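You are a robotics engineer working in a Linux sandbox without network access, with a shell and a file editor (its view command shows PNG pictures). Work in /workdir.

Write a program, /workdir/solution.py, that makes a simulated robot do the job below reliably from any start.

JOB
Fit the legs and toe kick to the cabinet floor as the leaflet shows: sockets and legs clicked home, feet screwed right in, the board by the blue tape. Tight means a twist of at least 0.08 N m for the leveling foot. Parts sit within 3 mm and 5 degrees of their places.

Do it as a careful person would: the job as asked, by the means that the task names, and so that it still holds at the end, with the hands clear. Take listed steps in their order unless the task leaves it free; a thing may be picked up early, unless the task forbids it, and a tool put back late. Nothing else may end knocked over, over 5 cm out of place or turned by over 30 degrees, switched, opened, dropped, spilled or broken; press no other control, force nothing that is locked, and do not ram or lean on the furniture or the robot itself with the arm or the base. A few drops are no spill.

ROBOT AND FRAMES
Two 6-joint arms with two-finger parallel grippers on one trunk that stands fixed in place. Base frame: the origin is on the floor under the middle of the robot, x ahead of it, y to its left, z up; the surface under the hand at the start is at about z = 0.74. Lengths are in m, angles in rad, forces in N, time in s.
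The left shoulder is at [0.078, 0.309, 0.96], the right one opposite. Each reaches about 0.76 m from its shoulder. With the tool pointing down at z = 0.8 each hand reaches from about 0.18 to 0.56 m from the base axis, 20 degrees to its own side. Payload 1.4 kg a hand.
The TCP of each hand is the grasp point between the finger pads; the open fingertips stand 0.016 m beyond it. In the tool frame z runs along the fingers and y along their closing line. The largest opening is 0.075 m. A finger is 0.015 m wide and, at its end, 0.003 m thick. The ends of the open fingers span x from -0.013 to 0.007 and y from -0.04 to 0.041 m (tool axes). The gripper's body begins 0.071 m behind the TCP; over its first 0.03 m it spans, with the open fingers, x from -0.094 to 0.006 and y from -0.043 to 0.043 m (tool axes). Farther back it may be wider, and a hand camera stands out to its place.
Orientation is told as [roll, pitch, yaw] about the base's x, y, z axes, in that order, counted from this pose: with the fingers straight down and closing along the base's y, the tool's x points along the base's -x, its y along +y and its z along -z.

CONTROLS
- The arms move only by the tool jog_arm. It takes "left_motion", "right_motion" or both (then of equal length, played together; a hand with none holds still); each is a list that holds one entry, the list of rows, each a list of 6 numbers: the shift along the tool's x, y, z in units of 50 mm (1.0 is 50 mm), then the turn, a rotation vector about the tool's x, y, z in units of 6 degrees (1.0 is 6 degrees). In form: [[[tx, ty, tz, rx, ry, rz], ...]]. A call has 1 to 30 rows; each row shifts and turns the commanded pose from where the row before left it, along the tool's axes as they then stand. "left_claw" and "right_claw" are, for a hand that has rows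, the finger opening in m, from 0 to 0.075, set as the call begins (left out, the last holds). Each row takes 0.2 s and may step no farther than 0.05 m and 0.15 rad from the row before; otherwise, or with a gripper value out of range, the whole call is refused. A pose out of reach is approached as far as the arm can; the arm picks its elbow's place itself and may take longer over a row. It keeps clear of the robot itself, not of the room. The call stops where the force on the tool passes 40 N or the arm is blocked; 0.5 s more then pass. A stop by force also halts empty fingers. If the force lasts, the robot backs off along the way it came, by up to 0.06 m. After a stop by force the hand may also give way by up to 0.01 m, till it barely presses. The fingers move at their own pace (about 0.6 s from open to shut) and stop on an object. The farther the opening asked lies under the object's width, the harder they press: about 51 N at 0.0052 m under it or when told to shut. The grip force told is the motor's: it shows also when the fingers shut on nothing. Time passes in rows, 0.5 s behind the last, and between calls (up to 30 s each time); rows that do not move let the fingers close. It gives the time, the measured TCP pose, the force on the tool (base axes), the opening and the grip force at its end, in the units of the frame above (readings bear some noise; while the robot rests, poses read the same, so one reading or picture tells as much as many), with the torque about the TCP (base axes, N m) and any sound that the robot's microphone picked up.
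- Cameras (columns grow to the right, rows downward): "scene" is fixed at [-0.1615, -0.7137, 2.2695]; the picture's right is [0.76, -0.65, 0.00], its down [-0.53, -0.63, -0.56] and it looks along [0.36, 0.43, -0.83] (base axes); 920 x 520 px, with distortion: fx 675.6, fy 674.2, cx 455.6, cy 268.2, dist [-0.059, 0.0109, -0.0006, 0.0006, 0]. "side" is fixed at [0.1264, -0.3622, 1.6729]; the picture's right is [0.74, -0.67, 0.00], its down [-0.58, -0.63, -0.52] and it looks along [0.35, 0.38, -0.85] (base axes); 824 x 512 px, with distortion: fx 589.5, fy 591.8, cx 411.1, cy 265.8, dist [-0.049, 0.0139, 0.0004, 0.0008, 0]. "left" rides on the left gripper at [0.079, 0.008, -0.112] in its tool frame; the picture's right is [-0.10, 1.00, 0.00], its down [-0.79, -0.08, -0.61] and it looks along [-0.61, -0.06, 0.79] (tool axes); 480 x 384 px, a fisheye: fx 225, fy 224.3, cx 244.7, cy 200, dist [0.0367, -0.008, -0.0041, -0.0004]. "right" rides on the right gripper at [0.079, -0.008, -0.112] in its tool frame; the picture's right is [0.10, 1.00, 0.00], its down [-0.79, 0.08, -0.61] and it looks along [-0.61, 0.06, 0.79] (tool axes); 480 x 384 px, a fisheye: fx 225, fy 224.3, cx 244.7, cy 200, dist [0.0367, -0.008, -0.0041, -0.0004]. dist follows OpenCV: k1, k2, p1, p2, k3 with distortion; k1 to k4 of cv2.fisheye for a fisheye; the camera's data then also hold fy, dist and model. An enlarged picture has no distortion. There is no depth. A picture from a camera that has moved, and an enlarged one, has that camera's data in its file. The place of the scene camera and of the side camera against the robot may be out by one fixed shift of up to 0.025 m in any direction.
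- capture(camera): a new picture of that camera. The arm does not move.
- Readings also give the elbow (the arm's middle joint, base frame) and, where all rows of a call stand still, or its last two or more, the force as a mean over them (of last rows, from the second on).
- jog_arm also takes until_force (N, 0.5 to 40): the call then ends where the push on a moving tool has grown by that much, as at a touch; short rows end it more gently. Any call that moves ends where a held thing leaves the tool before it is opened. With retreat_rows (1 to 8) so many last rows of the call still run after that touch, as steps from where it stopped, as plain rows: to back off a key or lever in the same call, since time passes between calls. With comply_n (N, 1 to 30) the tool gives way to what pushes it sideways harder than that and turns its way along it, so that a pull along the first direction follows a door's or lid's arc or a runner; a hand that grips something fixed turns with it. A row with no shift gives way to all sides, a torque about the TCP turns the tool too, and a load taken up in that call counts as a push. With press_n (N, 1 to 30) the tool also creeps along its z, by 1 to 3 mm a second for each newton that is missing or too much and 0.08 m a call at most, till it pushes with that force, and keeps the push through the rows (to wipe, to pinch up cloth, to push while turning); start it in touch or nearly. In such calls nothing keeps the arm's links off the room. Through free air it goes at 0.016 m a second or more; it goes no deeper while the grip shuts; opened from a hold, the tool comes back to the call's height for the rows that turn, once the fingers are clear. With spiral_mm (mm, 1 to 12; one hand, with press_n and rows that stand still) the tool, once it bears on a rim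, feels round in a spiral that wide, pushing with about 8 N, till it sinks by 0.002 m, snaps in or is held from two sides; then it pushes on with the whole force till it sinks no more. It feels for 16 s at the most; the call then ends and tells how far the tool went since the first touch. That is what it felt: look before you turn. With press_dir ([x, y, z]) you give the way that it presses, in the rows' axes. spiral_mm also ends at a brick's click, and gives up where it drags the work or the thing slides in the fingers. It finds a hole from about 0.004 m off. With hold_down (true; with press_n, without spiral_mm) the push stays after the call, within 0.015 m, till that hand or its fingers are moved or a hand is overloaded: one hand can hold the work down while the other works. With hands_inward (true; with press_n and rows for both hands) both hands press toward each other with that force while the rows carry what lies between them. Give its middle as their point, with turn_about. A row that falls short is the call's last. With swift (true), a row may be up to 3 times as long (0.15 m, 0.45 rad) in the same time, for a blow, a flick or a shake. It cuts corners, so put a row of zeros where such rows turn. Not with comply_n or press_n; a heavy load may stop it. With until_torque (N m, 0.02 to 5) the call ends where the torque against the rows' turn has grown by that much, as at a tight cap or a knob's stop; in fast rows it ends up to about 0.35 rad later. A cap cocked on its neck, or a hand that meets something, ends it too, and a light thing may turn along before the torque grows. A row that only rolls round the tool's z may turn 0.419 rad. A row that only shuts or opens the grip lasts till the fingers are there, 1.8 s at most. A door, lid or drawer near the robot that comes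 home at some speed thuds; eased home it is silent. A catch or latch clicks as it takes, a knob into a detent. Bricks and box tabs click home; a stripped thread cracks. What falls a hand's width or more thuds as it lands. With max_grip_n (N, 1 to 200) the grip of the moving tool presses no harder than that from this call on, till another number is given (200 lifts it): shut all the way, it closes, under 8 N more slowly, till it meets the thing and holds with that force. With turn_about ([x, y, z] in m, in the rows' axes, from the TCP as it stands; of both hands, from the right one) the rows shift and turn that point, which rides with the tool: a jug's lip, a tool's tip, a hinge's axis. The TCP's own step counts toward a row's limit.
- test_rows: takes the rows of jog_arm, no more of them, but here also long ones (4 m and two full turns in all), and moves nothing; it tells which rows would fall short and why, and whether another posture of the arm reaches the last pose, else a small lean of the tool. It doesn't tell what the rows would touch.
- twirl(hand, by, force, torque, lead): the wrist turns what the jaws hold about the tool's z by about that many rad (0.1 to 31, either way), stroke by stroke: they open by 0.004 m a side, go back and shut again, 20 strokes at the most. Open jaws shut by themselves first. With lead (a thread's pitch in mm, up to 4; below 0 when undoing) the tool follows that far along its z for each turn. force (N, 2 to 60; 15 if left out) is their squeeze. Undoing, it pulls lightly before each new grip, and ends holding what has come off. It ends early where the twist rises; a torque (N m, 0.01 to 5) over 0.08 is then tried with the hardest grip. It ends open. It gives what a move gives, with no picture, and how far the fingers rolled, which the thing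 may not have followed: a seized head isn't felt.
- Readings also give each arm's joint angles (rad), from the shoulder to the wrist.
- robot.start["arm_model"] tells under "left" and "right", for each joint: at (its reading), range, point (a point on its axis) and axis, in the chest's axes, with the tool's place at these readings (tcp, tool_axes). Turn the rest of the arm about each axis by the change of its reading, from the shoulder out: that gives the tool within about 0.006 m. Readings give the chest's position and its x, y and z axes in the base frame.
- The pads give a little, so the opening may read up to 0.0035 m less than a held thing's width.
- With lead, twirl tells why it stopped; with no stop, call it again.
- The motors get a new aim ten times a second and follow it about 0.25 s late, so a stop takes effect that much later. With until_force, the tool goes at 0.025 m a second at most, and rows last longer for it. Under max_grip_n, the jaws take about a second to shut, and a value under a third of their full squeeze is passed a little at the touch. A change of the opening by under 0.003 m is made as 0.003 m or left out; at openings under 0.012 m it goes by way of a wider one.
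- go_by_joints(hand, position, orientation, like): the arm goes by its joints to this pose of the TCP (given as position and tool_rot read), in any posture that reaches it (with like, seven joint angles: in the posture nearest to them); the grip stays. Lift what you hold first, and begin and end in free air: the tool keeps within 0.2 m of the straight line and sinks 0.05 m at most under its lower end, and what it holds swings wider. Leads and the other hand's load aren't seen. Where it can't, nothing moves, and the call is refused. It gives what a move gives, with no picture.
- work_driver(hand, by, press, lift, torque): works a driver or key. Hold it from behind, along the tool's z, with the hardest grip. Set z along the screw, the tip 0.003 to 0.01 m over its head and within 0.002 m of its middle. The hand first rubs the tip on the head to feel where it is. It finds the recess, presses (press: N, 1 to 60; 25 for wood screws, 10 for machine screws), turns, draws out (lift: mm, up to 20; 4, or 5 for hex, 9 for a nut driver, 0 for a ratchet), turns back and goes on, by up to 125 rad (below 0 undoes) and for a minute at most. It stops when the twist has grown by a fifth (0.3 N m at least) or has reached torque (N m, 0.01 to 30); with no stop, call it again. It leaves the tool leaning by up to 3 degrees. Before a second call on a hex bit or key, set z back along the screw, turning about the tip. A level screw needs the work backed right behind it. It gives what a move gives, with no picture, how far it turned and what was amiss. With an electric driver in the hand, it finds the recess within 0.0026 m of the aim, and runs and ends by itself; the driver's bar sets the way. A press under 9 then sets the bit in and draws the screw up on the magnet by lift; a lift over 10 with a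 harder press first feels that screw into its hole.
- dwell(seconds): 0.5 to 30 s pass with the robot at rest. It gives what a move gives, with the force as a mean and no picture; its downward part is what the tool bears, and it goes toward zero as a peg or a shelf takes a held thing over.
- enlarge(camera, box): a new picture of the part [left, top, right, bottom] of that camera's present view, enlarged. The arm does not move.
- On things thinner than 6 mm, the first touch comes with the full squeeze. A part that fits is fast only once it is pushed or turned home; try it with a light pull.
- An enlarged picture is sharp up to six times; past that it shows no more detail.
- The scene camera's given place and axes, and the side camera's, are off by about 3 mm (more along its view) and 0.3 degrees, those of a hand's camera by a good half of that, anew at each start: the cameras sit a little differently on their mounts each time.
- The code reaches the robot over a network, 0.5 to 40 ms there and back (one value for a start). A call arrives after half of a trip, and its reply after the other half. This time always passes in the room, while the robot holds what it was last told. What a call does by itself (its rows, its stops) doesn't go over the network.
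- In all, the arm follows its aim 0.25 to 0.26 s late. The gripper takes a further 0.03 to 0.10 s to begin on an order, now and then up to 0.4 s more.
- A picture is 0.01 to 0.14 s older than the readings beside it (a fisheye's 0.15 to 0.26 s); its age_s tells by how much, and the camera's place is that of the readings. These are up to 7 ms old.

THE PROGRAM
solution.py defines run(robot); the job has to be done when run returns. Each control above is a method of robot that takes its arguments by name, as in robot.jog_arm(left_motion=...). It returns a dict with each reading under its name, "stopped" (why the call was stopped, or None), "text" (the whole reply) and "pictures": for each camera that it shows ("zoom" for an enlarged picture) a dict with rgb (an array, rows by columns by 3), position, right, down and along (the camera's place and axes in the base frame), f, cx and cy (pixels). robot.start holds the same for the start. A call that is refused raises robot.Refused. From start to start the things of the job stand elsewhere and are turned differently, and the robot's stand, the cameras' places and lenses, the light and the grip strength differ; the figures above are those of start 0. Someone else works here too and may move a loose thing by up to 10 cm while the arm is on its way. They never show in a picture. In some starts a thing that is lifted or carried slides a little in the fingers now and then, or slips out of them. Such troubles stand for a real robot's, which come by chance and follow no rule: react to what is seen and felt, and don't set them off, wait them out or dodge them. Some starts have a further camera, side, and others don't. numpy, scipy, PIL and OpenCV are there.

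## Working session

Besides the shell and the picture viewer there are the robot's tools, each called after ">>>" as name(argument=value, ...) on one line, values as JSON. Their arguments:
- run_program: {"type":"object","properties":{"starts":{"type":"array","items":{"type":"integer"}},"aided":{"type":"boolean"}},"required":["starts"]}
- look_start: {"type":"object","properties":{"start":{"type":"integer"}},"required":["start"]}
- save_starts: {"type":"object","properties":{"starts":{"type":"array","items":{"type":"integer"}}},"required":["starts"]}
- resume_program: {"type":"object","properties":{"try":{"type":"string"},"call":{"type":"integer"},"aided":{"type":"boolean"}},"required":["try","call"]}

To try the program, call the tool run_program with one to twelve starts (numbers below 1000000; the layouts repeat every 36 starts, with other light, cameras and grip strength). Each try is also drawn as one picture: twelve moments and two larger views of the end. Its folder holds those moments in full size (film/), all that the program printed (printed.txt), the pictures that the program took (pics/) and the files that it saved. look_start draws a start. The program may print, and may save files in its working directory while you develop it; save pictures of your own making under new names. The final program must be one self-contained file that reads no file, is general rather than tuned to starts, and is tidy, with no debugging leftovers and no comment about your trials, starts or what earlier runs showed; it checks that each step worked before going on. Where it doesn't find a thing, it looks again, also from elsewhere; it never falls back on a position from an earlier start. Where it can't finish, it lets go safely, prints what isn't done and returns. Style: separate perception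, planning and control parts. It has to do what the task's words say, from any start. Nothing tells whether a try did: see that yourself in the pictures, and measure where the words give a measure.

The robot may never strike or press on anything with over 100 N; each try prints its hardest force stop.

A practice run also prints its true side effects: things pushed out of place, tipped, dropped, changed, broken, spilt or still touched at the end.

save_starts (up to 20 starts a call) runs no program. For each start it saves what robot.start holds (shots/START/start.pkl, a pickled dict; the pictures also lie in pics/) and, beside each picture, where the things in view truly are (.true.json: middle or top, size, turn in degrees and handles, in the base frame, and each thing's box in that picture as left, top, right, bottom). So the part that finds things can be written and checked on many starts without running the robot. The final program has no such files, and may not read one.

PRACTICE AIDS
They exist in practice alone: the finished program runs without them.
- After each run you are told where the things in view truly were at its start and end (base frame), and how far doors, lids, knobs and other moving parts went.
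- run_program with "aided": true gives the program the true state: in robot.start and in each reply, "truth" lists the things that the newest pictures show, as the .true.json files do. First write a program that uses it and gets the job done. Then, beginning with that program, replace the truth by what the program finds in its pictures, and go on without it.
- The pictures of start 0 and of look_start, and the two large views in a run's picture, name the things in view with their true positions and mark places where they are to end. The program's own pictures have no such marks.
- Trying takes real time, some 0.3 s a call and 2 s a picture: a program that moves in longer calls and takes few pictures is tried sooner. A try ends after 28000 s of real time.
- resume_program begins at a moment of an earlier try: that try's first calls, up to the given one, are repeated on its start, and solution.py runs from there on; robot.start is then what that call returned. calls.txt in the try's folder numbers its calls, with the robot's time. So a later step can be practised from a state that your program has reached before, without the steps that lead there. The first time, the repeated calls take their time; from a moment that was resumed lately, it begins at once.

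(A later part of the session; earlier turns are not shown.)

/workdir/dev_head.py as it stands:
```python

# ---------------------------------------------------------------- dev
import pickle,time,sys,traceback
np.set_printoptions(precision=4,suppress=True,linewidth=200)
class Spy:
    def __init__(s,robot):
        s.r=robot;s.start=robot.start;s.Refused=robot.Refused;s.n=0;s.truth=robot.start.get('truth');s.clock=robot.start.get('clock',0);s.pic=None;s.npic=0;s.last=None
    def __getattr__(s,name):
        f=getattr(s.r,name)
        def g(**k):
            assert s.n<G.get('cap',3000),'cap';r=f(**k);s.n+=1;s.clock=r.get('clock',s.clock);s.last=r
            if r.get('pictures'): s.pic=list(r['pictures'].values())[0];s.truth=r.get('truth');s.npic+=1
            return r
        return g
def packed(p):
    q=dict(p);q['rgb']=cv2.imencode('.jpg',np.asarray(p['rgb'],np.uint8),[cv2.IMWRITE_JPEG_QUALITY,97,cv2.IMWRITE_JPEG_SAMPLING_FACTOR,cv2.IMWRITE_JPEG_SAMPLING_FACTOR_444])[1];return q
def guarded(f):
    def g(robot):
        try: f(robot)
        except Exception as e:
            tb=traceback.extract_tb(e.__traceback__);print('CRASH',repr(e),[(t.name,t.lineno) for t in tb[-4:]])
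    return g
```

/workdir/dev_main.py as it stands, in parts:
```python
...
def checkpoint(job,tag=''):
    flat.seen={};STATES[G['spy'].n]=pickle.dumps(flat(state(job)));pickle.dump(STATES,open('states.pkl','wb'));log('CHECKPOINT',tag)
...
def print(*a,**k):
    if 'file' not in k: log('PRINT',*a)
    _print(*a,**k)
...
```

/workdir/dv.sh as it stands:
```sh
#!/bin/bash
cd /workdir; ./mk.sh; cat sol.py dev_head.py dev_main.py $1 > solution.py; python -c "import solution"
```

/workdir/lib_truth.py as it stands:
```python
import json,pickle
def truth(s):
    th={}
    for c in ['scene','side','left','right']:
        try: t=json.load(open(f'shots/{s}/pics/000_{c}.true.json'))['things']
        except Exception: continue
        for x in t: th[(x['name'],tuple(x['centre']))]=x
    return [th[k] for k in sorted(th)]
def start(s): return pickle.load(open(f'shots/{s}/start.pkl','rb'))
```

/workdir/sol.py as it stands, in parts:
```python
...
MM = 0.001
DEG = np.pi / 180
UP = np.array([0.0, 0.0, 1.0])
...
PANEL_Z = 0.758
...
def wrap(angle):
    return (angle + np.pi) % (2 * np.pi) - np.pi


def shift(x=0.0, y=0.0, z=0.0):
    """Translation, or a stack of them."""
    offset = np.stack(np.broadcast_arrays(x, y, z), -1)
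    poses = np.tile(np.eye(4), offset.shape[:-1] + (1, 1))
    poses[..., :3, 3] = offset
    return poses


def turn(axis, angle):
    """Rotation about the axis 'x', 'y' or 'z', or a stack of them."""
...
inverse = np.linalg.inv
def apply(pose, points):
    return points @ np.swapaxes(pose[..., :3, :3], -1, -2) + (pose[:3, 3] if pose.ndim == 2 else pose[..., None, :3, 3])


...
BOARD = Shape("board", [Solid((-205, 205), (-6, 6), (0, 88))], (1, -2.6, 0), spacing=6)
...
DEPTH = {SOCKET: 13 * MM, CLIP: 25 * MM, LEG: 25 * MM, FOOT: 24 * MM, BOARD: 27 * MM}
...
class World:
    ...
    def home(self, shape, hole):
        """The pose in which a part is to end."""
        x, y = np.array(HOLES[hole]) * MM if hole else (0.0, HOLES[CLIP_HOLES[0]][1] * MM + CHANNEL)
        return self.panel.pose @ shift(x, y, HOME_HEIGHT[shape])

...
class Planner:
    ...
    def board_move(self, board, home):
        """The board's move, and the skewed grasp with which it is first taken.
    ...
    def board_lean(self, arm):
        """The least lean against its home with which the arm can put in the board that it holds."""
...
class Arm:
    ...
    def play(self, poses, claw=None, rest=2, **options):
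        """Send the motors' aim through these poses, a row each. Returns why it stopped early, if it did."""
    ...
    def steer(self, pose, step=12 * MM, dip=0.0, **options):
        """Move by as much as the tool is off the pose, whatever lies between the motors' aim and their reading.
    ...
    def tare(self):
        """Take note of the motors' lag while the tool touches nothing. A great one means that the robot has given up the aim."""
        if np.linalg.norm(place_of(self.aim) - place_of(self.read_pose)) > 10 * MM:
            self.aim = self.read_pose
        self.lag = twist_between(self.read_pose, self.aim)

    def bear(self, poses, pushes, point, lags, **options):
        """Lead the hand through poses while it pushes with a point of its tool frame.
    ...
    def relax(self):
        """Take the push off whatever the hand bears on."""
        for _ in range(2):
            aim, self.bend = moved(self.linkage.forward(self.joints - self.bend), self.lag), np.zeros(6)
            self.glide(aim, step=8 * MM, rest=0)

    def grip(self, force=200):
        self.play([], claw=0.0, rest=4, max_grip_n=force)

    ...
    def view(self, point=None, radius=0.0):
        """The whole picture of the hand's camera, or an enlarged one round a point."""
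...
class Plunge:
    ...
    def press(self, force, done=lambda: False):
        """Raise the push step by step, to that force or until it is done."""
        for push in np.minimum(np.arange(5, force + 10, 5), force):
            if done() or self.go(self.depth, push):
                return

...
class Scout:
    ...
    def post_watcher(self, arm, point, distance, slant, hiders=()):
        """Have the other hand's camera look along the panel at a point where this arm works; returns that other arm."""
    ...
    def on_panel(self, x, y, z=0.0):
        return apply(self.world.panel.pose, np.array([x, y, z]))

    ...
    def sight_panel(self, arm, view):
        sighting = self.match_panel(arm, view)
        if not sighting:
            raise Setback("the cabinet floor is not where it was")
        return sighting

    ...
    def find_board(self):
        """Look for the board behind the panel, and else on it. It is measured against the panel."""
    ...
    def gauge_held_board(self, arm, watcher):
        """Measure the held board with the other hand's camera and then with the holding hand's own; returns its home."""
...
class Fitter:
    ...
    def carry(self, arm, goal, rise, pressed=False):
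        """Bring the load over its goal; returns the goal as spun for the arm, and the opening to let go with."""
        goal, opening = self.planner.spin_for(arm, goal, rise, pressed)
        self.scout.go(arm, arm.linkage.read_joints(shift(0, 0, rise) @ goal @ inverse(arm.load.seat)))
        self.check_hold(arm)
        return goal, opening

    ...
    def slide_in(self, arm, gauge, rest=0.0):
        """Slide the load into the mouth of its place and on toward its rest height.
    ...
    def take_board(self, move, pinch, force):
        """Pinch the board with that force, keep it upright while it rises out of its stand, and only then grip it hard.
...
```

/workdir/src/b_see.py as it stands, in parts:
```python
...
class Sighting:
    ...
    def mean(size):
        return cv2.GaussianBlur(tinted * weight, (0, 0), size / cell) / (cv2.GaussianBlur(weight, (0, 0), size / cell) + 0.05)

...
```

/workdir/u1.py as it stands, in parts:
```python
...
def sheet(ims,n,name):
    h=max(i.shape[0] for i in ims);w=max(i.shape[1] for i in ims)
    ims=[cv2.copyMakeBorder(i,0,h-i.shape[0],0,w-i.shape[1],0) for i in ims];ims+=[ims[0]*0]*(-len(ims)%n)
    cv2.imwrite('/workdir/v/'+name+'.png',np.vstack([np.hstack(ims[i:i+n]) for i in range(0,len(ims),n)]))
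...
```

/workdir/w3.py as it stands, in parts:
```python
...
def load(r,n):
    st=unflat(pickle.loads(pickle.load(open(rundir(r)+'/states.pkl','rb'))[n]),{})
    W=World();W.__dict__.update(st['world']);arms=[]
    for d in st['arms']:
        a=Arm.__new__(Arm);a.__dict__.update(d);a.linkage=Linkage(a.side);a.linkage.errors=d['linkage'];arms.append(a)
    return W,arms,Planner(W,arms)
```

View /workdir/v/a.png

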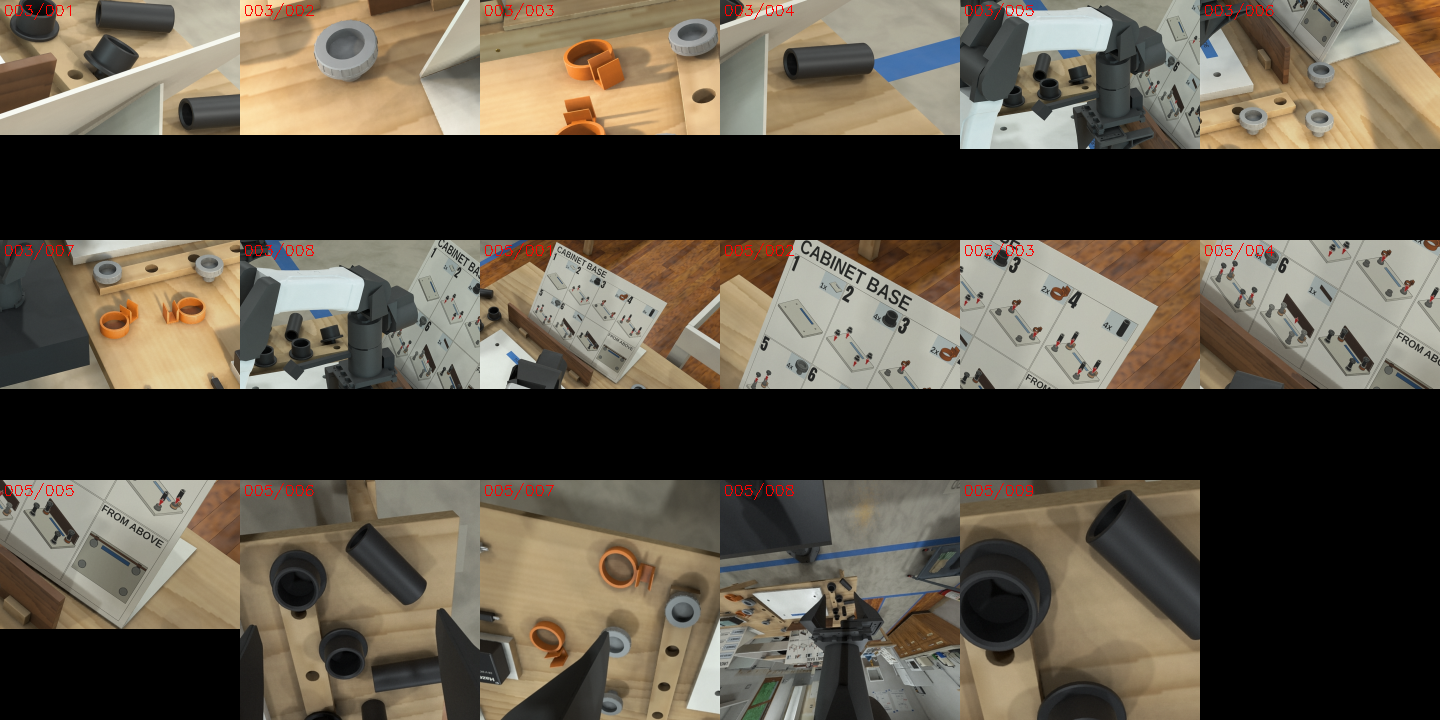

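```bash
cd /workdir; python - <<'EOF'
import cv2,glob,numpy as np
from u1 import sheet
ims=[cv2.imread('runs/005_start0/pics/00%d_zoom.png'%k) for k in (3,4,5)]
print([i.shape for i in ims])
ims=ims+[cv2.resize(ims[1][150:406,250:662],None,fx=2,fy=2,interpolation=cv2.INTER_CUBIC)]
sheet(ims,2,'a')
EOF
```

```text
[(511, 824, 3), (511, 824, 3), (511, 824, 3)]
```

View /workdir/v/a.png

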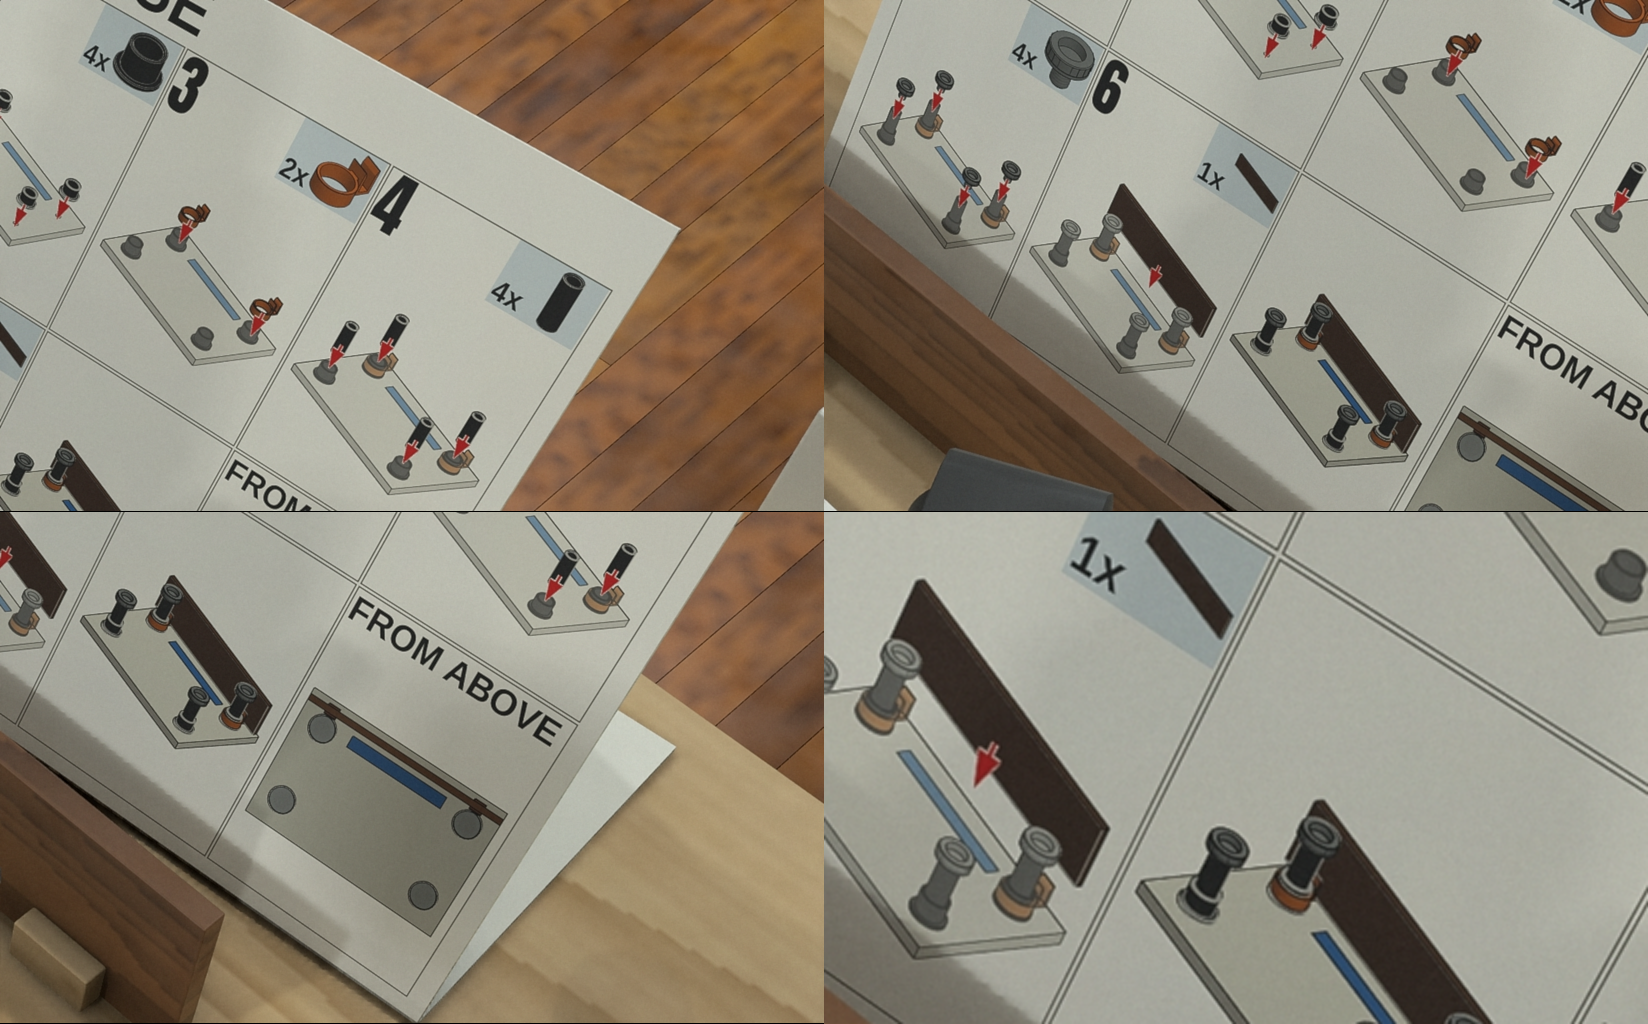

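```bash
cd /workdir; cat src/d_act.py; cat dev_x.py dev_r.py
```

```text
# ======================================================================================
# Control
# ======================================================================================


class Arm:
    """Moves one arm and reads its senses. aim is the pose that its motors were last told."""

    def __init__(self, robot, side):
        self.robot, self.side, self.linkage = robot, side, Linkage(side)
        self.load, self.clicks, self.pops, self.stalls = None, 0, 0, 0
        self.note(robot.start)
        self.aim, self.lag, self.bend = self.read_pose, np.zeros(6), np.zeros(6)
        picture = robot.capture(camera=side)["pictures"][side]
        self.mount = inverse(self.read_pose) @ picture_pose(picture)
        self.lens = View(picture, self.linkage, self.mount, self.width)

    def call(self, control, **arguments):
        try:
            return getattr(self.robot, control)(**arguments)
        except self.robot.Refused as refusal:
            raise Setback(f"the robot refused a call ({refusal})") from refusal

    def note(self, reply):
        def reading(name):
            return reply.get(f"{self.side}_{name}")

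        self.read_pose = shift(*reading("position"))
        self.read_pose[:3, :3] = Rotation.from_euler("xyz", reading("tool_rot")).as_matrix() @ FINGERS_DOWN[:3, :3]
        self.force, self.torque = np.array(reading("mean force") or reading("force")), np.array(reading("wrist_torque"))
        self.width, self.joints = reading("width"), self.linkage.backward(self.read_pose)
        snaps, pops = (str(reply.get("heard")).count(sound) for sound in ("snap", "pop"))
        self.clicks, self.pops = self.clicks + snaps - pops, self.pops + pops

    @property
    def pose(self):
        return self.linkage.true_pose(self.joints - self.bend)

    def play(self, poses, claw=None, rest=2, **options):
        """Send the motors' aim through these poses, a row each. Returns why it stopped early, if it did."""
        corners = [self.aim, *map(self.linkage.within_reach, poses)]
        poses = [pose for start, end in zip(corners, corners[1:]) for pose in between(start, end, 45 * MM, 0.145)] or [self.aim]
        poses += poses[-1:] * rest
        if claw is not None:
            options[f"{self.side}_claw"] = float(np.clip(claw, 0, WIDEST))
        for first in range(0, len(poses), 30):
            chunk = np.array(poses[first:first + 30])
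            steps = inverse(np.concatenate([self.aim[None], chunk[:-1]])) @ chunk
            rows = np.c_[place_of(steps) / (50 * MM), rotation_vector(steps) / (6 * DEG)].round(6)
            reply = self.call("jog_arm", **{f"{self.side}_motion": [rows.tolist()]}, **options)
            self.note(reply)
            self.aim = self.read_pose if reply["stopped"] else chunk[-1]
            if reply["stopped"]:
                return reply["stopped"]
        return None

    def glide(self, aim, step=12 * MM, **options):
        """Take the motors' aim straight to a new one."""
        return self.play(between(self.aim, aim, step, 5 * step), **options)

    def reading_at(self, pose):
        return self.linkage.forward(self.linkage.read_joints(pose))

    def steer(self, pose, step=12 * MM, dip=0.0, **options):
        """Move by as much as the tool is off the pose, whatever lies between the motors' aim and their reading.

        With a dip the tool comes down from at least that far above, so that the joints' friction has the same sense each time.
        """
        aim = moved(self.aim, twist_between(self.read_pose, self.reading_at(pose)))
        if not dip:
            return self.glide(aim, step, **options)
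        above = shift(0, 0, max(dip, self.aim[2, 3] - aim[2, 3] - 3 * MM)) @ aim
        return self.play(between(self.aim, above, step, 5 * step) + between(above, aim, step, 5 * step), **options)

    def tare(self):
        """Take note of the motors' lag while the tool touches nothing. A great one means that the robot has given up the aim."""
        if np.linalg.norm(place_of(self.aim) - place_of(self.read_pose)) > 10 * MM:
            self.aim = self.read_pose
        self.lag = twist_between(self.read_pose, self.aim)

    def bear(self, poses, pushes, point, lags, **options):
        """Lead the hand through poses while it pushes with a point of its tool frame.

        The aim leads by as much as the joints give; the push is cut down where the wrist has no room for that.
        """
        aims, linkage = [], self.linkage
        for pose, push, lag in zip(poses, pushes, lags):
            joints = linkage.read_joints(pose)
            torques = linkage.torques(joints, push, point)
            torques *= np.clip((linkage.room(joints, torques) / (linkage.MOTOR_GIVE * np.abs(torques) + 1e-9))[3:].min(), 0, 1)
            self.bend = linkage.LINK_GIVE * torques
            aims.append(moved(linkage.forward(joints + linkage.MOTOR_GIVE * torques + self.bend), lag))
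        return self.play(between(self.aim, aims[0], (3 + np.linalg.norm(pushes[0]) / 5) * MM, 4 * DEG) + aims[1:], **options)

    def relax(self):
        """Take the push off whatever the hand bears on."""
        for _ in range(2):
            aim, self.bend = moved(self.linkage.forward(self.joints - self.bend), self.lag), np.zeros(6)
            self.glide(aim, step=8 * MM, rest=0)

    def grip(self, force=200):
        self.play([], claw=0.0, rest=4, max_grip_n=force)

    def holds(self, width):
        return -4.5 * MM < self.width - width < 3 * MM

    def body(self):
        """The arm as things that may stand in the other camera's way."""
        links = link_balls(self.linkage, self.joints)[0]
        return [Thing(HAND, self.pose)] + [Thing(LINK, shift(*centre)) for centre in links]

    def travel(self, way, gaps, claw=None):
        """Follow a row of joint angles, slowly where the gaps are small. Returns whether the tool got to its end."""
        self.tare()
        poses = self.linkage.forward(way)
        twists = twist_between(poses[:-1], poses[1:])
        lengths = np.maximum(np.linalg.norm(twists[:, :3], axis=1), 0.25 * np.linalg.norm(twists[:, 3:], axis=1))
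        rows = np.r_[0, np.cumsum(lengths / np.clip(0.8 * np.minimum(gaps[:-1], gaps[1:]), 8 * MM, 30 * MM))]
        marks = np.linspace(0, rows[-1], 2 + int(rows[-1]))[1:]
        poses = self.linkage.forward(np.stack([np.interp(marks, rows, angles) for angles in way.T], -1))
        stopped = self.play(poses, claw)
        self.stalls = 0 if np.linalg.norm(place_of(poses[-1]) - place_of(self.read_pose)) < 15 * MM else self.stalls + 1
        if stopped:
            raise Setback(f"the {self.side} arm did not get through ({stopped})")
        return not self.stalls

    def unwind(self, joints):
        """Go by the joints to a posture, for an arm that no longer follows its rows."""
        pose, self.stalls = self.linkage.forward(joints), 0
        angles = Rotation.from_matrix((pose @ inverse(FINGERS_DOWN))[:3, :3]).as_euler("xyz")
        self.note(self.call("go_by_joints", hand=self.side, position=place_of(pose).tolist(), orientation=angles.tolist(),
                            like=np.insert(joints, 2, 0).tolist()))
        self.aim = self.read_pose

    def view(self, point=None, radius=0.0):
        """The whole picture of the hand's camera, or an enlarged one round a point."""
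        if point is None:
            return View(self.call("capture", camera=self.side)["pictures"][self.side], self.linkage, self.mount, self.width)
        local = apply(inverse(self.linkage.camera_pose(self.joints, self.mount)), point)
        half = np.clip(radius * self.lens.focal[0] / np.linalg.norm(local), 30, 150)
        middle = np.clip(self.lens.pixels_of(local), half, self.lens.size - half)
        box = [int(round(side)) for side in (*(middle - half), *(middle + half))]
        return View(self.call("enlarge", camera=self.side, box=box)["pictures"]["zoom"], self.linkage, self.mount, self.width)


class Plunge:
    """A hand's straight way down from where it is. It pushes with a point that is given in its tool frame."""

    def __init__(self, arm, point, down=-UP):
        arm.tare()
        self.arm, self.point, self.down, self.start = arm, point, down, arm.pose

    @property
    def depth(self):
        return (apply(self.arm.pose, self.point) - apply(self.start, self.point)) @ self.down

    def go(self, depth, force=0.0, asides=np.zeros((1, 3)), **options):
        """Go to a depth and push on from there; shifts to the side come with the push that it takes to slide."""
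        poses = shift(*(depth * self.down + asides).T) @ self.start
        return self.arm.bear(poses, force * (self.down + asides / (6 * MM)), self.point, [self.arm.lag] * len(poses), **options)

    def press(self, force, done=lambda: False):
        """Raise the push step by step, to that force or until it is done."""
        for push in np.minimum(np.arange(5, force + 10, 5), force):
            if done() or self.go(self.depth, push):
                return

    def wiggle(self, force, radius):
        """Circle under a push, so that a part that bears on a rim or is wedged finds its way in."""
        share = np.linspace(0, 1, 22)[:, None]
        asides = radius * np.sin(np.pi * share) ** 0.7 * np.c_[np.cos(5 * np.pi * share), np.sin(5 * np.pi * share), 0 * share]
        self.go(self.depth, force, asides)
        self.go(self.depth, force)


class Crank:
    """A hand's clockwise swing round the axis of a foot's home, which is true to its camera's view at a few angles."""

    def __init__(self, arm, home, grasp, sweep, height):
        arm.tare()
        self.arm, self.home, self.grasp, self.sweep = arm, home, grasp, sweep
        self.point = apply(inverse(grasp), FOOT_GRIP * UP)
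        self.angle, self.height, self.push, self.twists = 0.0, height, 0.0, [0.05]
        self.marks = np.linspace(0, sweep, 2 + int(sweep / (45 * DEG)))
        self.lags = np.tile(arm.lag, (len(self.marks), 1))

    def tool(self, home, angle, height):
        return home @ shift(0, 0, height) @ turn("z", -angle) @ self.grasp

    def swing(self, angle, height=None, **options):
        """Swing to an angle, and to the grasp on a foot that stands that high over its home."""
        count, height = 2 + int(abs(angle - self.angle) / (8 * DEG)), self.height if height is None else height
        angles, heights = np.linspace((self.angle, self.height), (angle, height), count).T
        lags = np.stack([np.interp(angles, self.marks, column) for column in self.lags.T], -1)
        self.angle, self.height = angle, height
        if self.arm.bear(self.tool(self.home, angles, heights), [-self.push * UP] * count, self.point, lags, **options):
            raise Setback("the hand was stopped while it turned a foot")

    def miss(self, home):
        """The twist by which the hand is off its place round a home that its camera shows there."""
        return twist_between(self.arm.read_pose, self.arm.reading_at(self.tool(home, self.angle, self.height)))

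    def rehearse(self, see_home):
        """Swing with open fingers, and learn at each mark how the aim must differ from the plan."""
        for gain, index in itertools.product((1.0, 0.5), np.roll(range(len(self.marks)), -1)):
            self.swing(self.marks[index])
            self.lags[slice(index, None) if index and gain == 1 else index] += gain * self.miss(see_home())

    def stroke(self, steps, push):
        """Grip the foot, turn it by each of the steps under a push, let go and swing back. Notes the twist after each step."""
        first = self.angle
        self.arm.grip(12 + 1.5 * push)
        if not self.arm.holds(FOOT_WIDTH):
            raise Setback("the fingers missed the foot")
        self.push = push
        for step in steps:
            self.swing(self.angle + step, max(self.height - step * THREAD_PITCH / (2 * np.pi), 0), rest=0)
            self.twists.append(self.arm.torque[2])
        self.push = 0.0
        self.swing(self.angle - Linkage.MOTOR_GIVE[5] * max(self.twists[-1] - 0.08, 0), rest=0)
        self.swing(self.angle, claw=opening_for(FOOT_WIDTH), rest=2)
        self.swing(first)

    @property
    def added_twist(self):
        """By how much the twist has lately stood over that of the free run."""
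        return np.mean(self.twists[-2:]) - np.percentile(self.twists, 30)
RESUME=[('027_start5',513,687.8)]
FLEX=False
def STEP(job): job.work()
@guarded
def run(robot):
    job=setup(robot)
    key=round(robot.start['clock'],1)
    folder,n=min(RESUME,key=lambda r:abs(r[2]-key))[:2]
    restore(job,'/workdir/runs/'+folder,n);G['spy'].n+=n;G['pic0']=len(robot.start.get('pictures') or {})
    for a in job.arms: a.note(robot.start)
    try:
        G['verbose']=1;G['flex']=FLEX
        job.TRIES=3
        STEP(job)
    finally: finish(job)
```

```bash
cd /workdir; cat > dev_lean.py <<'EOF'
def rest_truth(job,w,tag):
    w.view();T=G['spy'].truth;T=T['things'] if isinstance(T,dict) else T
    f=[t for t in T if t['name']=='cabinet floor'][0];P=shift(*f['centre'][:2],PANEL_Z)@turn('z',f['yaw']*DEG)
    def near(n): return sorted([(apply(inverse(P),np.array(t['centre']))/MM,t) for t in T if t['name']==n and abs(apply(inverse(P),np.array(t['centre']))[0])<.17 and abs(apply(inverse(P),np.array(t['centre']))[1]-.1)<.05],key=lambda x:x[0][0])
    S=near('leg socket');C=near('toe kick clip');B=near('toe kick board');o=np.mean([p for p,_ in S],0)*[1,1,0]-[0,78,0] if len(S)==2 else np.zeros(3)
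    print(tag,'board',[((p-o).round(1).tolist(),t['tilt']) for p,t in B],'clips',[(round(p[1]-s[1],1),round(p[2]),t['tilt'],round(wrap((t['yaw']-f['yaw'])*DEG)/DEG)) for (p,t),(s,_) in zip(C,S)],'sock',[(round(p[2]),t['tilt']) for p,t in S])
def lean_tests(job,tests):
    F,S,W=job.fitter,job.scout,job.world
    move,pinch=job.planner.board_move(S.find_board(),W.home(BOARD,None));F.take_board(move,pinch,18);arm=job.holder
    board,lean=arm.load.thing,job.planner.board_lean(arm)
    F.carry(arm,W.home(BOARD,None)@lean@shift(0,9*MM,0)@turn('x',7*DEG),DEPTH[BOARD]+25*MM)
    w=S.post_watcher(arm,S.on_panel(0,0.11,0.04),0.5,55*DEG);rest_truth(job,w,'before')
    plunge,bottom=F.slide_in(arm,lambda:S.gauge_held_board(arm,w)@lean)
    plunge.press(5);arm.relax();home=S.gauge_held_board(arm,w);rest_truth(job,w,'seated');checkpoint(job,'seated')
    seat=arm.load.seat
    for tilt,pull,push,lift in tests:
        S.sight_panel(arm,arm.view());home=W.home(BOARD,None)
        if lift:
            arm.steer(home@shift(0,0,lift*MM)@inverse(seat),step=2*MM);arm.tare()
        goal=home@shift(0,pull*MM,0)@turn('x',tilt*DEG)@inverse(seat)
        for _ in range(2): arm.steer(goal,step=1*MM)
        if push: arm.bear([arm.pose],[-push*UP],apply(seat,np.zeros(3)),[arm.lag])
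        rest_truth(job,w,'held %s'%str((tilt,pull,push,lift)))
        arm.play([],claw=16*MM,rest=6);arm.relax();arm.play([],claw=50*MM,rest=6);rest_truth(job,w,'   open')
        arm.play([],rest=29);arm.play([],rest=29);rest_truth(job,w,'   later')
        arm.steer(home@inverse(seat),step=2*MM);arm.grip(18);arm.grip()
EOF
cat > dev_x.py <<'EOF'
RESUME=[('032_start11',273,357.1)]
FLEX=False
def STEP(job): lean_tests(job,[(0,0,0,0),(3,1.5,0,3),(3,1.5,4,3),(5,2.5,3,3),(3,-1.5,3,3),(0,1.5,3,3),(0,0,3,3)])
EOF
cat dev_lean.py dev_x.py dev_r.py > dev_y.py; ./dv.sh dev_y.py
```

```text
(no output)
```

>>> resume_program(try="032_start11", call=273, aided=true)

```text
start 11: the program ran to its end; ended at 647 s after 164 calls; force stops 0; side effects: lg kick is still touched; picture: runs/033_start11/film.png
truly, at the start (base frame, m): cabinet floor middle [0.38, 0.276, 0.749], turned -89.0 degrees; toe kick clip middle [0.33, -0.102, 0.755], turned -80.0 degrees; toe kick clip middle [0.447, -0.115, 0.755], turned -105.0 degrees; toe kick board middle [0.567, 0.281, 0.784], turned -90.0 degrees; leg socket middle [0.273, 0.538, 0.763], turned -90.0 degrees; cabinet leg middle [0.249, 0.644, 0.756], turned -5.0 degrees; leveling foot middle [0.445, -0.206, 0.759], turned -47.0 degrees; leg socket middle [0.358, 0.538, 0.763], turned -90.0 degrees; cabinet leg middle [0.367, 0.622, 0.756], turned 22.0 degrees; leveling foot middle [0.638, 0.022, 0.759], turned -5.0 degrees; leg socket middle [0.443, 0.538, 0.763], turned -90.0 degrees; cabinet leg middle [0.479, 0.603, 0.756], turned 115.0 degrees; leveling foot middle [0.229, -0.004, 0.759], turned 121.0 degrees; leg socket middle [0.528, 0.538, 0.763], turned -90.0 degrees; cabinet leg middle [0.597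, 0.616, 0.756], turned -76.0 degrees; leveling foot middle [0.61, -0.122, 0.759], turned -61.0 degrees
truly, at the end (base frame, m): cabinet floor middle [0.38, 0.276, 0.749], turned -89.0 degrees; toe kick clip middle [0.466, 0.432, 0.779], turned -89.0 degrees; toe kick clip middle [0.473, 0.122, 0.779], turned -89.0 degrees; toe kick board middle [0.496, 0.28, 0.811], turned -89.0 degrees; leg socket middle [0.461, 0.122, 0.767], turned -85.0 degrees; cabinet leg middle [0.249, 0.644, 0.756], turned -5.0 degrees; leveling foot middle [0.445, -0.206, 0.759], turned -47.0 degrees; leg socket middle [0.456, 0.432, 0.767], turned -89.0 degrees; cabinet leg middle [0.367, 0.622, 0.756], turned 22.0 degrees; leveling foot middle [0.638, 0.022, 0.759], turned -5.0 degrees; leg socket middle [0.443, 0.538, 0.763], turned -90.0 degrees; cabinet leg middle [0.479, 0.603, 0.756], turned 115.0 degrees; leveling foot middle [0.229, -0.004, 0.759], turned 121.0 degrees; leg socket middle [0.528, 0.538, 0.763], turned -90.0 degrees; cabinet leg middle [0.597, 0.616, 0.756], turned -76.0 degrees; leveling foot middle [0.61, -0.122, 0.759], turned -61.0 degrees
-1), (np.float64(12.0), 21, 5, 0)] sock [(9, 0), (9, 0)]
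held (3, 1.5, 0, 3) board [([-2.4, 113.5, 53.0], 3)] clips [(np.float64(11.0), 20, 2, 0), (np.float64(12.0), 20, 2, 0)] sock [(9, 0), (9, 0)]
   open board [([-2.2, 121.5, 51.0], 9)] clips [(np.float64(12.0), 21, 6, 0), (np.float64(12.0), 21, 6, 0)] sock [(9, 0), (9, 0)]
   later board [([-2.2, 121.5, 51.0], 9)] clips [(np.float64(12.0), 21, 6, 0), (np.float64(12.0), 21, 6, 0)] sock [(9, 0), (9, 0)]
held (3, 1.5, 4, 3) board [([-0.4, 113.5, 53.0], 2)] clips [(np.float64(10.0), 20, 2, 0), (np.float64(11.0), 20, 2, 0)] sock [(9, 0), (9, 0)]
   open board [([-0.2, 121.5, 51.0], 8)] clips [(np.float64(12.0), 22, 7, 0), (np.float64(12.0), 21, 6, 0)] sock [(9, 0), (9, 0)]
   later board [([-0.2, 121.5, 51.0], 8)] clips [(np.float64(12.0), 22, 7, 0), (np.float64(12.0), 21, 6, 0)] sock [(9, 0), (9, 0)]
held (5, 2.5, 3, 3) board [([-1.4, 111.5, 54.0], 5)] clips [(np.float64(10.0), 20, 0, 0), (np.float64(11.0), 20, 0, 0)] sock [(9, 0), (9, 0)]
   open board [([-2.2, 121.5, 51.0], 8)] clips [(np.float64(12.0), 22, 8, 0), (np.float64(12.0), 22, 6, 0)] sock [(9, 0), (9, 0)]
   later board [([-2.2, 121.5, 51.0], 8)] clips [(np.float64(12.0), 22, 8, 0), (np.float64(12.0), 22, 6, 1)] sock [(9, 0), (9, 0)]
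held (3, -1.5, 3, 3) board [([-2.4, 112.5, 53.0], 3)] clips [(np.float64(10.0), 20, 1, 0), (np.float64(11.0), 20, 1, 0)] sock [(9, 0), (9, 0)]
   open board [([-2.2, 121.5, 51.0], 9)] clips [(np.float64(12.0), 22, 9, 1), (np.float64(12.0), 21, 6, 0)] sock [(9, 0), (9, 0)]
   later board [([-2.2, 121.5, 51.0], 9)] clips [(np.float64(12.0), 22, 9, 1), (np.float64(12.0), 21, 6, 0)] sock [(9, 0), (9, 0)]
held (0, 1.5, 3, 3) board [([-2.3, 115.5, 52.0], 0)] clips [(np.float64(11.0), 21, 4, 0), (np.float64(12.0), 21, 5, 0)] sock [(9, 0), (9, 0)]
   open board [([-2.2, 122.5, 51.0], 10)] clips [(np.float64(12.0), 22, 7, 0), (np.float64(12.0), 21, 6, 0)] sock [(9, 0), (9, 0)]
   later board [([-2.2, 122.5, 51.0], 10)] clips [(np.float64(12.0), 22, 7, 0), (np.float64(12.0), 21, 6, 0)] sock [(9, 0), (9, 0)]
held (0, 0, 3, 3) board [([-2.3, 115.5, 52.0], 1)] clips [(np.float64(11.0), 21, 4, 0), (np.float64(12.0), 21, 4, 0)] sock [(9, 0), (9, 0)]
   open board [([-2.2, 121.5, 51.0], 10)] clips [(np.float64(12.0), 22, 7, 0), (np.float64(12.0), 21, 6, 0)] sock [(9, 0), (9, 0)]
   later board [([-2.2, 121.5, 51.0], 10)] clips [(np.float64(12.0), 22, 7, 0), (np.float64(12.0), 21, 6, 0)] sock [(9, 0), (9, 0)]
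t 647 n 437 fitted 12
```

```bash
cd /workdir; grep CHECKP runs/033_start11/log.txt; grep -e gauge_held -e "go >" runs/033_start11/log.txt | cut -c1-150; head -c 900 runs/033_start11/printed.txt; cat > e2.py <<'EOF'
s=open('dev_lean.py').read()
s=s.replace("(round(p[1]-s[1],1),round(p[2])","(int(round(p[1]-s[1])),round(p[2])")
s+='''
def pull_tests(job,tests):
    F,S,W=job.fitter,job.scout,job.world;arm=job.holder;w=[a for a in job.arms if a is not arm][0];seat=arm.load.seat
    for tilt,pull,push,mode in tests:
        S.sight_panel(arm,arm.view());home=W.home(BOARD,None);out=home[:3,1]
        arm.steer(home@shift(0,0,3*MM)@turn('x',tilt*DEG)@inverse(seat),step=2*MM);arm.tare()
        goal=home@shift(0,1.5*MM,0)@turn('x',tilt*DEG)@inverse(seat);pt=apply(seat,np.zeros(3))
        arm.steer(goal,step=1*MM)
        arm.bear([goal]*3,[pull*out*k/3-push*UP*k/3 for k in(1,2,3)],pt,[arm.lag]*3)
        rest_truth(job,w,'held %s F%s'%(str((tilt,pull,push,mode)),(arm.force@home[:3,:3]).round(0)))
        if mode:
            arm.relax();rest_truth(job,w,'   relaxed')
        arm.play([],claw=22*MM,rest=6);arm.relax();arm.play([],claw=50*MM,rest=6);rest_truth(job,w,'   open')
        arm.steer(home@inverse(seat),step=2*MM);arm.grip(18);arm.grip()
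'''
open('dev_lean.py','w').write(s)
EOF
python e2.py
```

```text
 321  413.6 CHECKPOINT seated
 437  647.2 CHECKPOINT end
 299  396.6     gauge_held_board > [3.6 2.5 49.4][4.1 -1.0 -0.6] F[ 4.  0. -3.] T:board[0.1 118.0 102.0] t6 y-1
 303  399.8     gauge_held_board > [-2.1 4.4 39.4][2.7 0.2 0.0] F[ 0.  1. -1.] T:board[-1.9 119.1 91.0] t2 y0
 307  402.4     gauge_held_board > [-1.3 1.4 31.7][0.2 0.2 0.1] F[ 0.  0. -2.] T:board[-0.9 118.0 84.0] t0 y0
 311  404.9     gauge_held_board > [-1.2 0.4 30.5][0.1 0.3 0.1] F[ 1.  0. -2.] T:board[-1.0 117.0 82.0] t0 y0
 312  407.3     go > 11.5/0N d 10.3 off[0.1 0.1 -0.0][-0.1 -0.1 0.1] F[ 0.  0. -2.] T[-0.01  0.06 -0.03]
 313  409.6     go > 31.5/0N d 29.9 off[-0.3 -0.4 0.0][-0.3 -0.1 0.1] F[3. 1. 3.] T[-0.03  0.02 -0.01]
 314  411.0     go > 29.9/5N d 29.7 off[0.5 -0.7 -0.0][-0.2 0.0 0.0] F[2. 0. 7.] T[-0.04  0.02 -0.08]
 315  412.1     go > 29.7/5N d 29.7 off[0.5 -0.7 -0.0][-0.2 0.0 0.0] F[2. 0. 6.] T[ 0.03  0.02 -0.05]
 320  413.6     gauge_held_board > [0.2 1.3 0.2][-0.1 -0.1 0.0] F[-2.  1. -2.] T:board[1.0 117.0 53.0] t1 y0
before board [([-0.3, 117.5, 102.0], 6)] clips [(np.float64(12.0), 20, 0, 0), (np.float64(12.0), 20, 0, 0)] sock [(9, 0), (9, 0)]
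seated board [([0.7, 116.5, 53.0], 1)] clips [(np.float64(11.0), 20, 2, 0), (np.float64(12.0), 20, 2, 0)] sock [(9, 0), (9, 0)]
held (0, 0, 0, 0) board [([0.7, 116.5, 53.0], 0)] clips [(np.float64(12.0), 21, 3, 0), (np.float64(13.0), 21, 3, 0)] sock [(9, 0), (9, 0)]
   open board [([0.7, 119.5, 52.0], 5)] clips [(np.float64(12.0), 21, 5, -1), (np.float64(12.0), 21, 5, 0)] sock [(9, 0), (9, 0)]
   later board [([0.7, 119.5, 52.0], 5)] clips [(np.float64(12.0), 21, 5, -1), (np.float64(12.0), 21, 5, 0)] sock [(9, 0), (9, 0)]
held (3, 1.5, 0, 3) board [([-2.4, 113.5, 53.0], 3)] clips [(np.float64(11.0), 20, 2, 0), (np.float64(12.0), 20, 2, 0)] sock [(9, 0), (9, 0)]
   open board [([-2.2, 121.5, 51.0], 9)] clips [(np.float64(12.0), 21, 6, 0), (np.float64(12.0), 21,
```

```bash
cd /workdir; cat > dev_x.py <<'EOF'
RESUME=[('033_start11',321,413.6)]
FLEX=False
def STEP(job): pull_tests(job,[(0,3,0,0),(2,3,0,0),(4,3,0,0),(4,3,0,1),(2,5,2,0),(4,5,2,0),(4,5,2,1),(6,4,0,0),(3,4,-1.5,0)])
EOF
cat dev_lean.py dev_x.py dev_r.py > dev_y.py; ./dv.sh dev_y.py; grep -c . runs/033_start11/calls.txt
```

```text
437
```

>>> resume_program(try="033_start11", call=321, aided=true)

```text
start 11: the program ran to its end; ended at 605 s after 125 calls; force stops 0; side effects: lg kick is still touched; picture: runs/034_start11/film.png
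truly, at the start (base frame, m): cabinet floor middle [0.38, 0.276, 0.749], turned -89.0 degrees; toe kick clip middle [0.33, -0.102, 0.755], turned -80.0 degrees; toe kick clip middle [0.447, -0.115, 0.755], turned -105.0 degrees; toe kick board middle [0.567, 0.281, 0.784], turned -90.0 degrees; leg socket middle [0.273, 0.538, 0.763], turned -90.0 degrees; cabinet leg middle [0.249, 0.644, 0.756], turned -5.0 degrees; leveling foot middle [0.445, -0.206, 0.759], turned -47.0 degrees; leg socket middle [0.358, 0.538, 0.763], turned -90.0 degrees; cabinet leg middle [0.367, 0.622, 0.756], turned 22.0 degrees; leveling foot middle [0.638, 0.022, 0.759], turned -5.0 degrees; leg socket middle [0.443, 0.538, 0.763], turned -90.0 degrees; cabinet leg middle [0.479, 0.603, 0.756], turned 115.0 degrees; leveling foot middle [0.229, -0.004, 0.759], turned 121.0 degrees; leg socket middle [0.528, 0.538, 0.763], turned -90.0 degrees; cabinet leg middle [0.597, 0.616, 0.756], turned -76.0 degrees; leveling foot middle [0.61, -0.122, 0.759], turned -61.0 degrees
truly, at the end (base frame, m): cabinet floor middle [0.38, 0.276, 0.749], turned -89.0 degrees; toe kick clip middle [0.468, 0.432, 0.779], turned -89.0 degrees; toe kick clip middle [0.472, 0.122, 0.779], turned -89.0 degrees; toe kick board middle [0.497, 0.279, 0.81], turned -89.0 degrees; leg socket middle [0.461, 0.122, 0.767], turned -85.0 degrees; cabinet leg middle [0.249, 0.644, 0.756], turned -5.0 degrees; leveling foot middle [0.445, -0.206, 0.759], turned -47.0 degrees; leg socket middle [0.456, 0.432, 0.767], turned -89.0 degrees; cabinet leg middle [0.367, 0.622, 0.756], turned 22.0 degrees; leveling foot middle [0.638, 0.022, 0.759], turned -5.0 degrees; leg socket middle [0.443, 0.538, 0.763], turned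 -90.0 degrees; cabinet leg middle [0.479, 0.603, 0.756], turned 115.0 degrees; leveling foot middle [0.229, -0.004, 0.759], turned 121.0 degrees; leg socket middle [0.528, 0.538, 0.763], turned -90.0 degrees; cabinet leg middle [0.597, 0.616, 0.756], turned -76.0 degrees; leveling foot middle [0.61, -0.122, 0.759], turned -61.0 degrees
held (0, 3, 0, 0) F[-0. -2. -3.] board [([0.7, 117.5, 53.0], 0)] clips [(12, 20, 0, 0), (13, 20, 0, 0)] sock [(9, 0), (9, 0)]
   open board [([0.8, 122.5, 51.0], 11)] clips [(12, 22, 7, 0), (12, 22, 7, 0)] sock [(9, 0), (9, 0)]
held (2, 3, 0, 0) F[ 0. -6. -2.] board [([-2.3, 115.5, 54.0], 2)] clips [(12, 20, 1, 0), (13, 20, 0, 0)] sock [(9, 0), (9, 0)]
   open board [([-2.3, 120.5, 51.0], 7)] clips [(12, 22, 7, 0), (12, 21, 6, 0)] sock [(9, 0), (9, 0)]
held (4, 3, 0, 0) F[-1. -5. -3.] board [([-1.4, 114.5, 54.0], 4)] clips [(12, 20, 0, 0), (13, 20, 0, 0)] sock [(9, 0), (9, 0)]
   open board [([-1.2, 122.5, 51.0], 10)] clips [(12, 22, 7, 0), (12, 21, 6, 0)] sock [(9, 0), (9, 0)]
held (4, 3, 0, 1) F[-1. -0. -1.] board [([-1.4, 114.5, 53.0], 4)] clips [(12, 20, 0, 0), (13, 20, 0, 0)] sock [(9, 0), (9, 0)]
   relaxed board [([-0.4, 112.5, 53.0], 4)] clips [(10, 20, 0, 0), (11, 20, 0, 0)] sock [(9, 0), (9, 0)]
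   open board [([-0.3, 120.5, 51.0], 7)] clips [(12, 22, 7, 0), (12, 21, 6, 0)] sock [(9, 0), (9, 0)]
held (2, 5, 2, 0) F[-0. -2.  4.] board [([-2.3, 116.5, 53.0], 2)] clips [(12, 20, 0, 0), (13, 20, 0, 0)] sock [(9, 0), (9, 0)]
   open board [([-2.2, 122.5, 51.0], 11)] clips [(12, 22, 8, 0), (12, 22, 7, 0)] sock [(9, 0), (9, 0)]
held (4, 5, 2, 0) F[-0. -6. 14.] board [([-2.4, 114.5, 53.0], 3)] clips [(12, 20, 1, 0), (13, 20, 1, 0)] sock [(9, 0), (9, 0)]
   open board [([-3.2, 122.6, 51.0], 11)] clips [(12, 22, 8, 0), (12, 22, 7, 0)] sock [(9, 0), (9, 0)]
held (4, 5, 2, 1) F[-1. -3. 13.] board [([-2.4, 114.5, 53.0], 4)] clips [(12, 20, 1, 0), (13, 20, 1, 0)] sock [(9, 0), (9, 0)]
   relaxed board [([-2.4, 114.5, 53.0], 4)] clips [(12, 20, 0, 0), (13, 20, 0, 0)] sock [(9, 0), (9, 0)]
   open board [([-2.2, 121.5, 51.0], 9)] clips [(12, 22, 7, 0), (12, 21, 6, 0)] sock [(9, 0), (9, 0)]
held (6, 4, 0, 0) F[ 0. -6.  6.] board [([-3.4, 113.6, 54.0], 5)] clips [(12, 20, 1, 0), (13, 20, 1, 0)] sock [(9, 0), (9, 0)]
   open board [([-3.2, 121.6, 51.0], 9)] clips [(12, 22, 7, 0), (12, 22, 6, 0)] sock [(9, 0), (9, 0)]
held (3, 4, -1.5, 0) F[-1. -3.  8.] board [([-1.3, 115.5, 53.0], 3)] clips [(12, 20, 2, 0), (13, 20, 2, 0)] sock [(9, 0), (9, 0)]
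   open board [([-1.2, 122.5, 51.0], 10)] clips [(12, 22, 7, 0), (12, 21, 6, 0)] sock [(9, 0), (9, 0)]
t 605 n 446 fitted 12
```

```bash
cd /workdir; cat runs/034*/printed.txt
```

```text
held (0, 3, 0, 0) F[-0. -2. -3.] board [([0.7, 117.5, 53.0], 0)] clips [(12, 20, 0, 0), (13, 20, 0, 0)] sock [(9, 0), (9, 0)]
   open board [([0.8, 122.5, 51.0], 11)] clips [(12, 22, 7, 0), (12, 22, 7, 0)] sock [(9, 0), (9, 0)]
held (2, 3, 0, 0) F[ 0. -6. -2.] board [([-2.3, 115.5, 54.0], 2)] clips [(12, 20, 1, 0), (13, 20, 0, 0)] sock [(9, 0), (9, 0)]
   open board [([-2.3, 120.5, 51.0], 7)] clips [(12, 22, 7, 0), (12, 21, 6, 0)] sock [(9, 0), (9, 0)]
held (4, 3, 0, 0) F[-1. -5. -3.] board [([-1.4, 114.5, 54.0], 4)] clips [(12, 20, 0, 0), (13, 20, 0, 0)] sock [(9, 0), (9, 0)]
   open board [([-1.2, 122.5, 51.0], 10)] clips [(12, 22, 7, 0), (12, 21, 6, 0)] sock [(9, 0), (9, 0)]
held (4, 3, 0, 1) F[-1. -0. -1.] board [([-1.4, 114.5, 53.0], 4)] clips [(12, 20, 0, 0), (13, 20, 0, 0)] sock [(9, 0), (9, 0)]
   relaxed board [([-0.4, 112.5, 53.0], 4)] clips [(10, 20, 0, 0), (11, 20, 0, 0)] sock [(9, 0), (9, 0)]
   open board [([-0.3, 120.5, 51.0], 7)] clips [(12, 22, 7, 0), (12, 21, 6, 0)] sock [(9, 0), (9, 0)]
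held (2, 5, 2, 0) F[-0. -2.  4.] board [([-2.3, 116.5, 53.0], 2)] clips [(12, 20, 0, 0), (13, 20, 0, 0)] sock [(9, 0), (9, 0)]
   open board [([-2.2, 122.5, 51.0], 11)] clips [(12, 22, 8, 0), (12, 22, 7, 0)] sock [(9, 0), (9, 0)]
held (4, 5, 2, 0) F[-0. -6. 14.] board [([-2.4, 114.5, 53.0], 3)] clips [(12, 20, 1, 0), (13, 20, 1, 0)] sock [(9, 0), (9, 0)]
   open board [([-3.2, 122.6, 51.0], 11)] clips [(12, 22, 8, 0), (12, 22, 7, 0)] sock [(9, 0), (9, 0)]
held (4, 5, 2, 1) F[-1. -3. 13.] board [([-2.4, 114.5, 53.0], 4)] clips [(12, 20, 1, 0), (13, 20, 1, 0)] sock [(9, 0), (9, 0)]
   relaxed board [([-2.4, 114.5, 53.0], 4)] clips [(12, 20, 0, 0), (13, 20, 0, 0)] sock [(9, 0), (9, 0)]
   open board [([-2.2, 121.5, 51.0], 9)] clips [(12, 22, 7, 0), (12, 21, 6, 0)] sock [(9, 0), (9, 0)]
held (6, 4, 0, 0) F[ 0. -6.  6.] board [([-3.4, 113.6, 54.0], 5)] clips [(12, 20, 1, 0), (13, 20, 1, 0)] sock [(9, 0), (9, 0)]
   open board [([-3.2, 121.6, 51.0], 9)] clips [(12, 22, 7, 0), (12, 22, 6, 0)] sock [(9, 0), (9, 0)]
held (3, 4, -1.5, 0) F[-1. -3.  8.] board [([-1.3, 115.5, 53.0], 3)] clips [(12, 20, 2, 0), (13, 20, 2, 0)] sock [(9, 0), (9, 0)]
   open board [([-1.2, 122.5, 51.0], 10)] clips [(12, 22, 7, 0), (12, 21, 6, 0)] sock [(9, 0), (9, 0)]
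t 605 n 446 fitted 12
```

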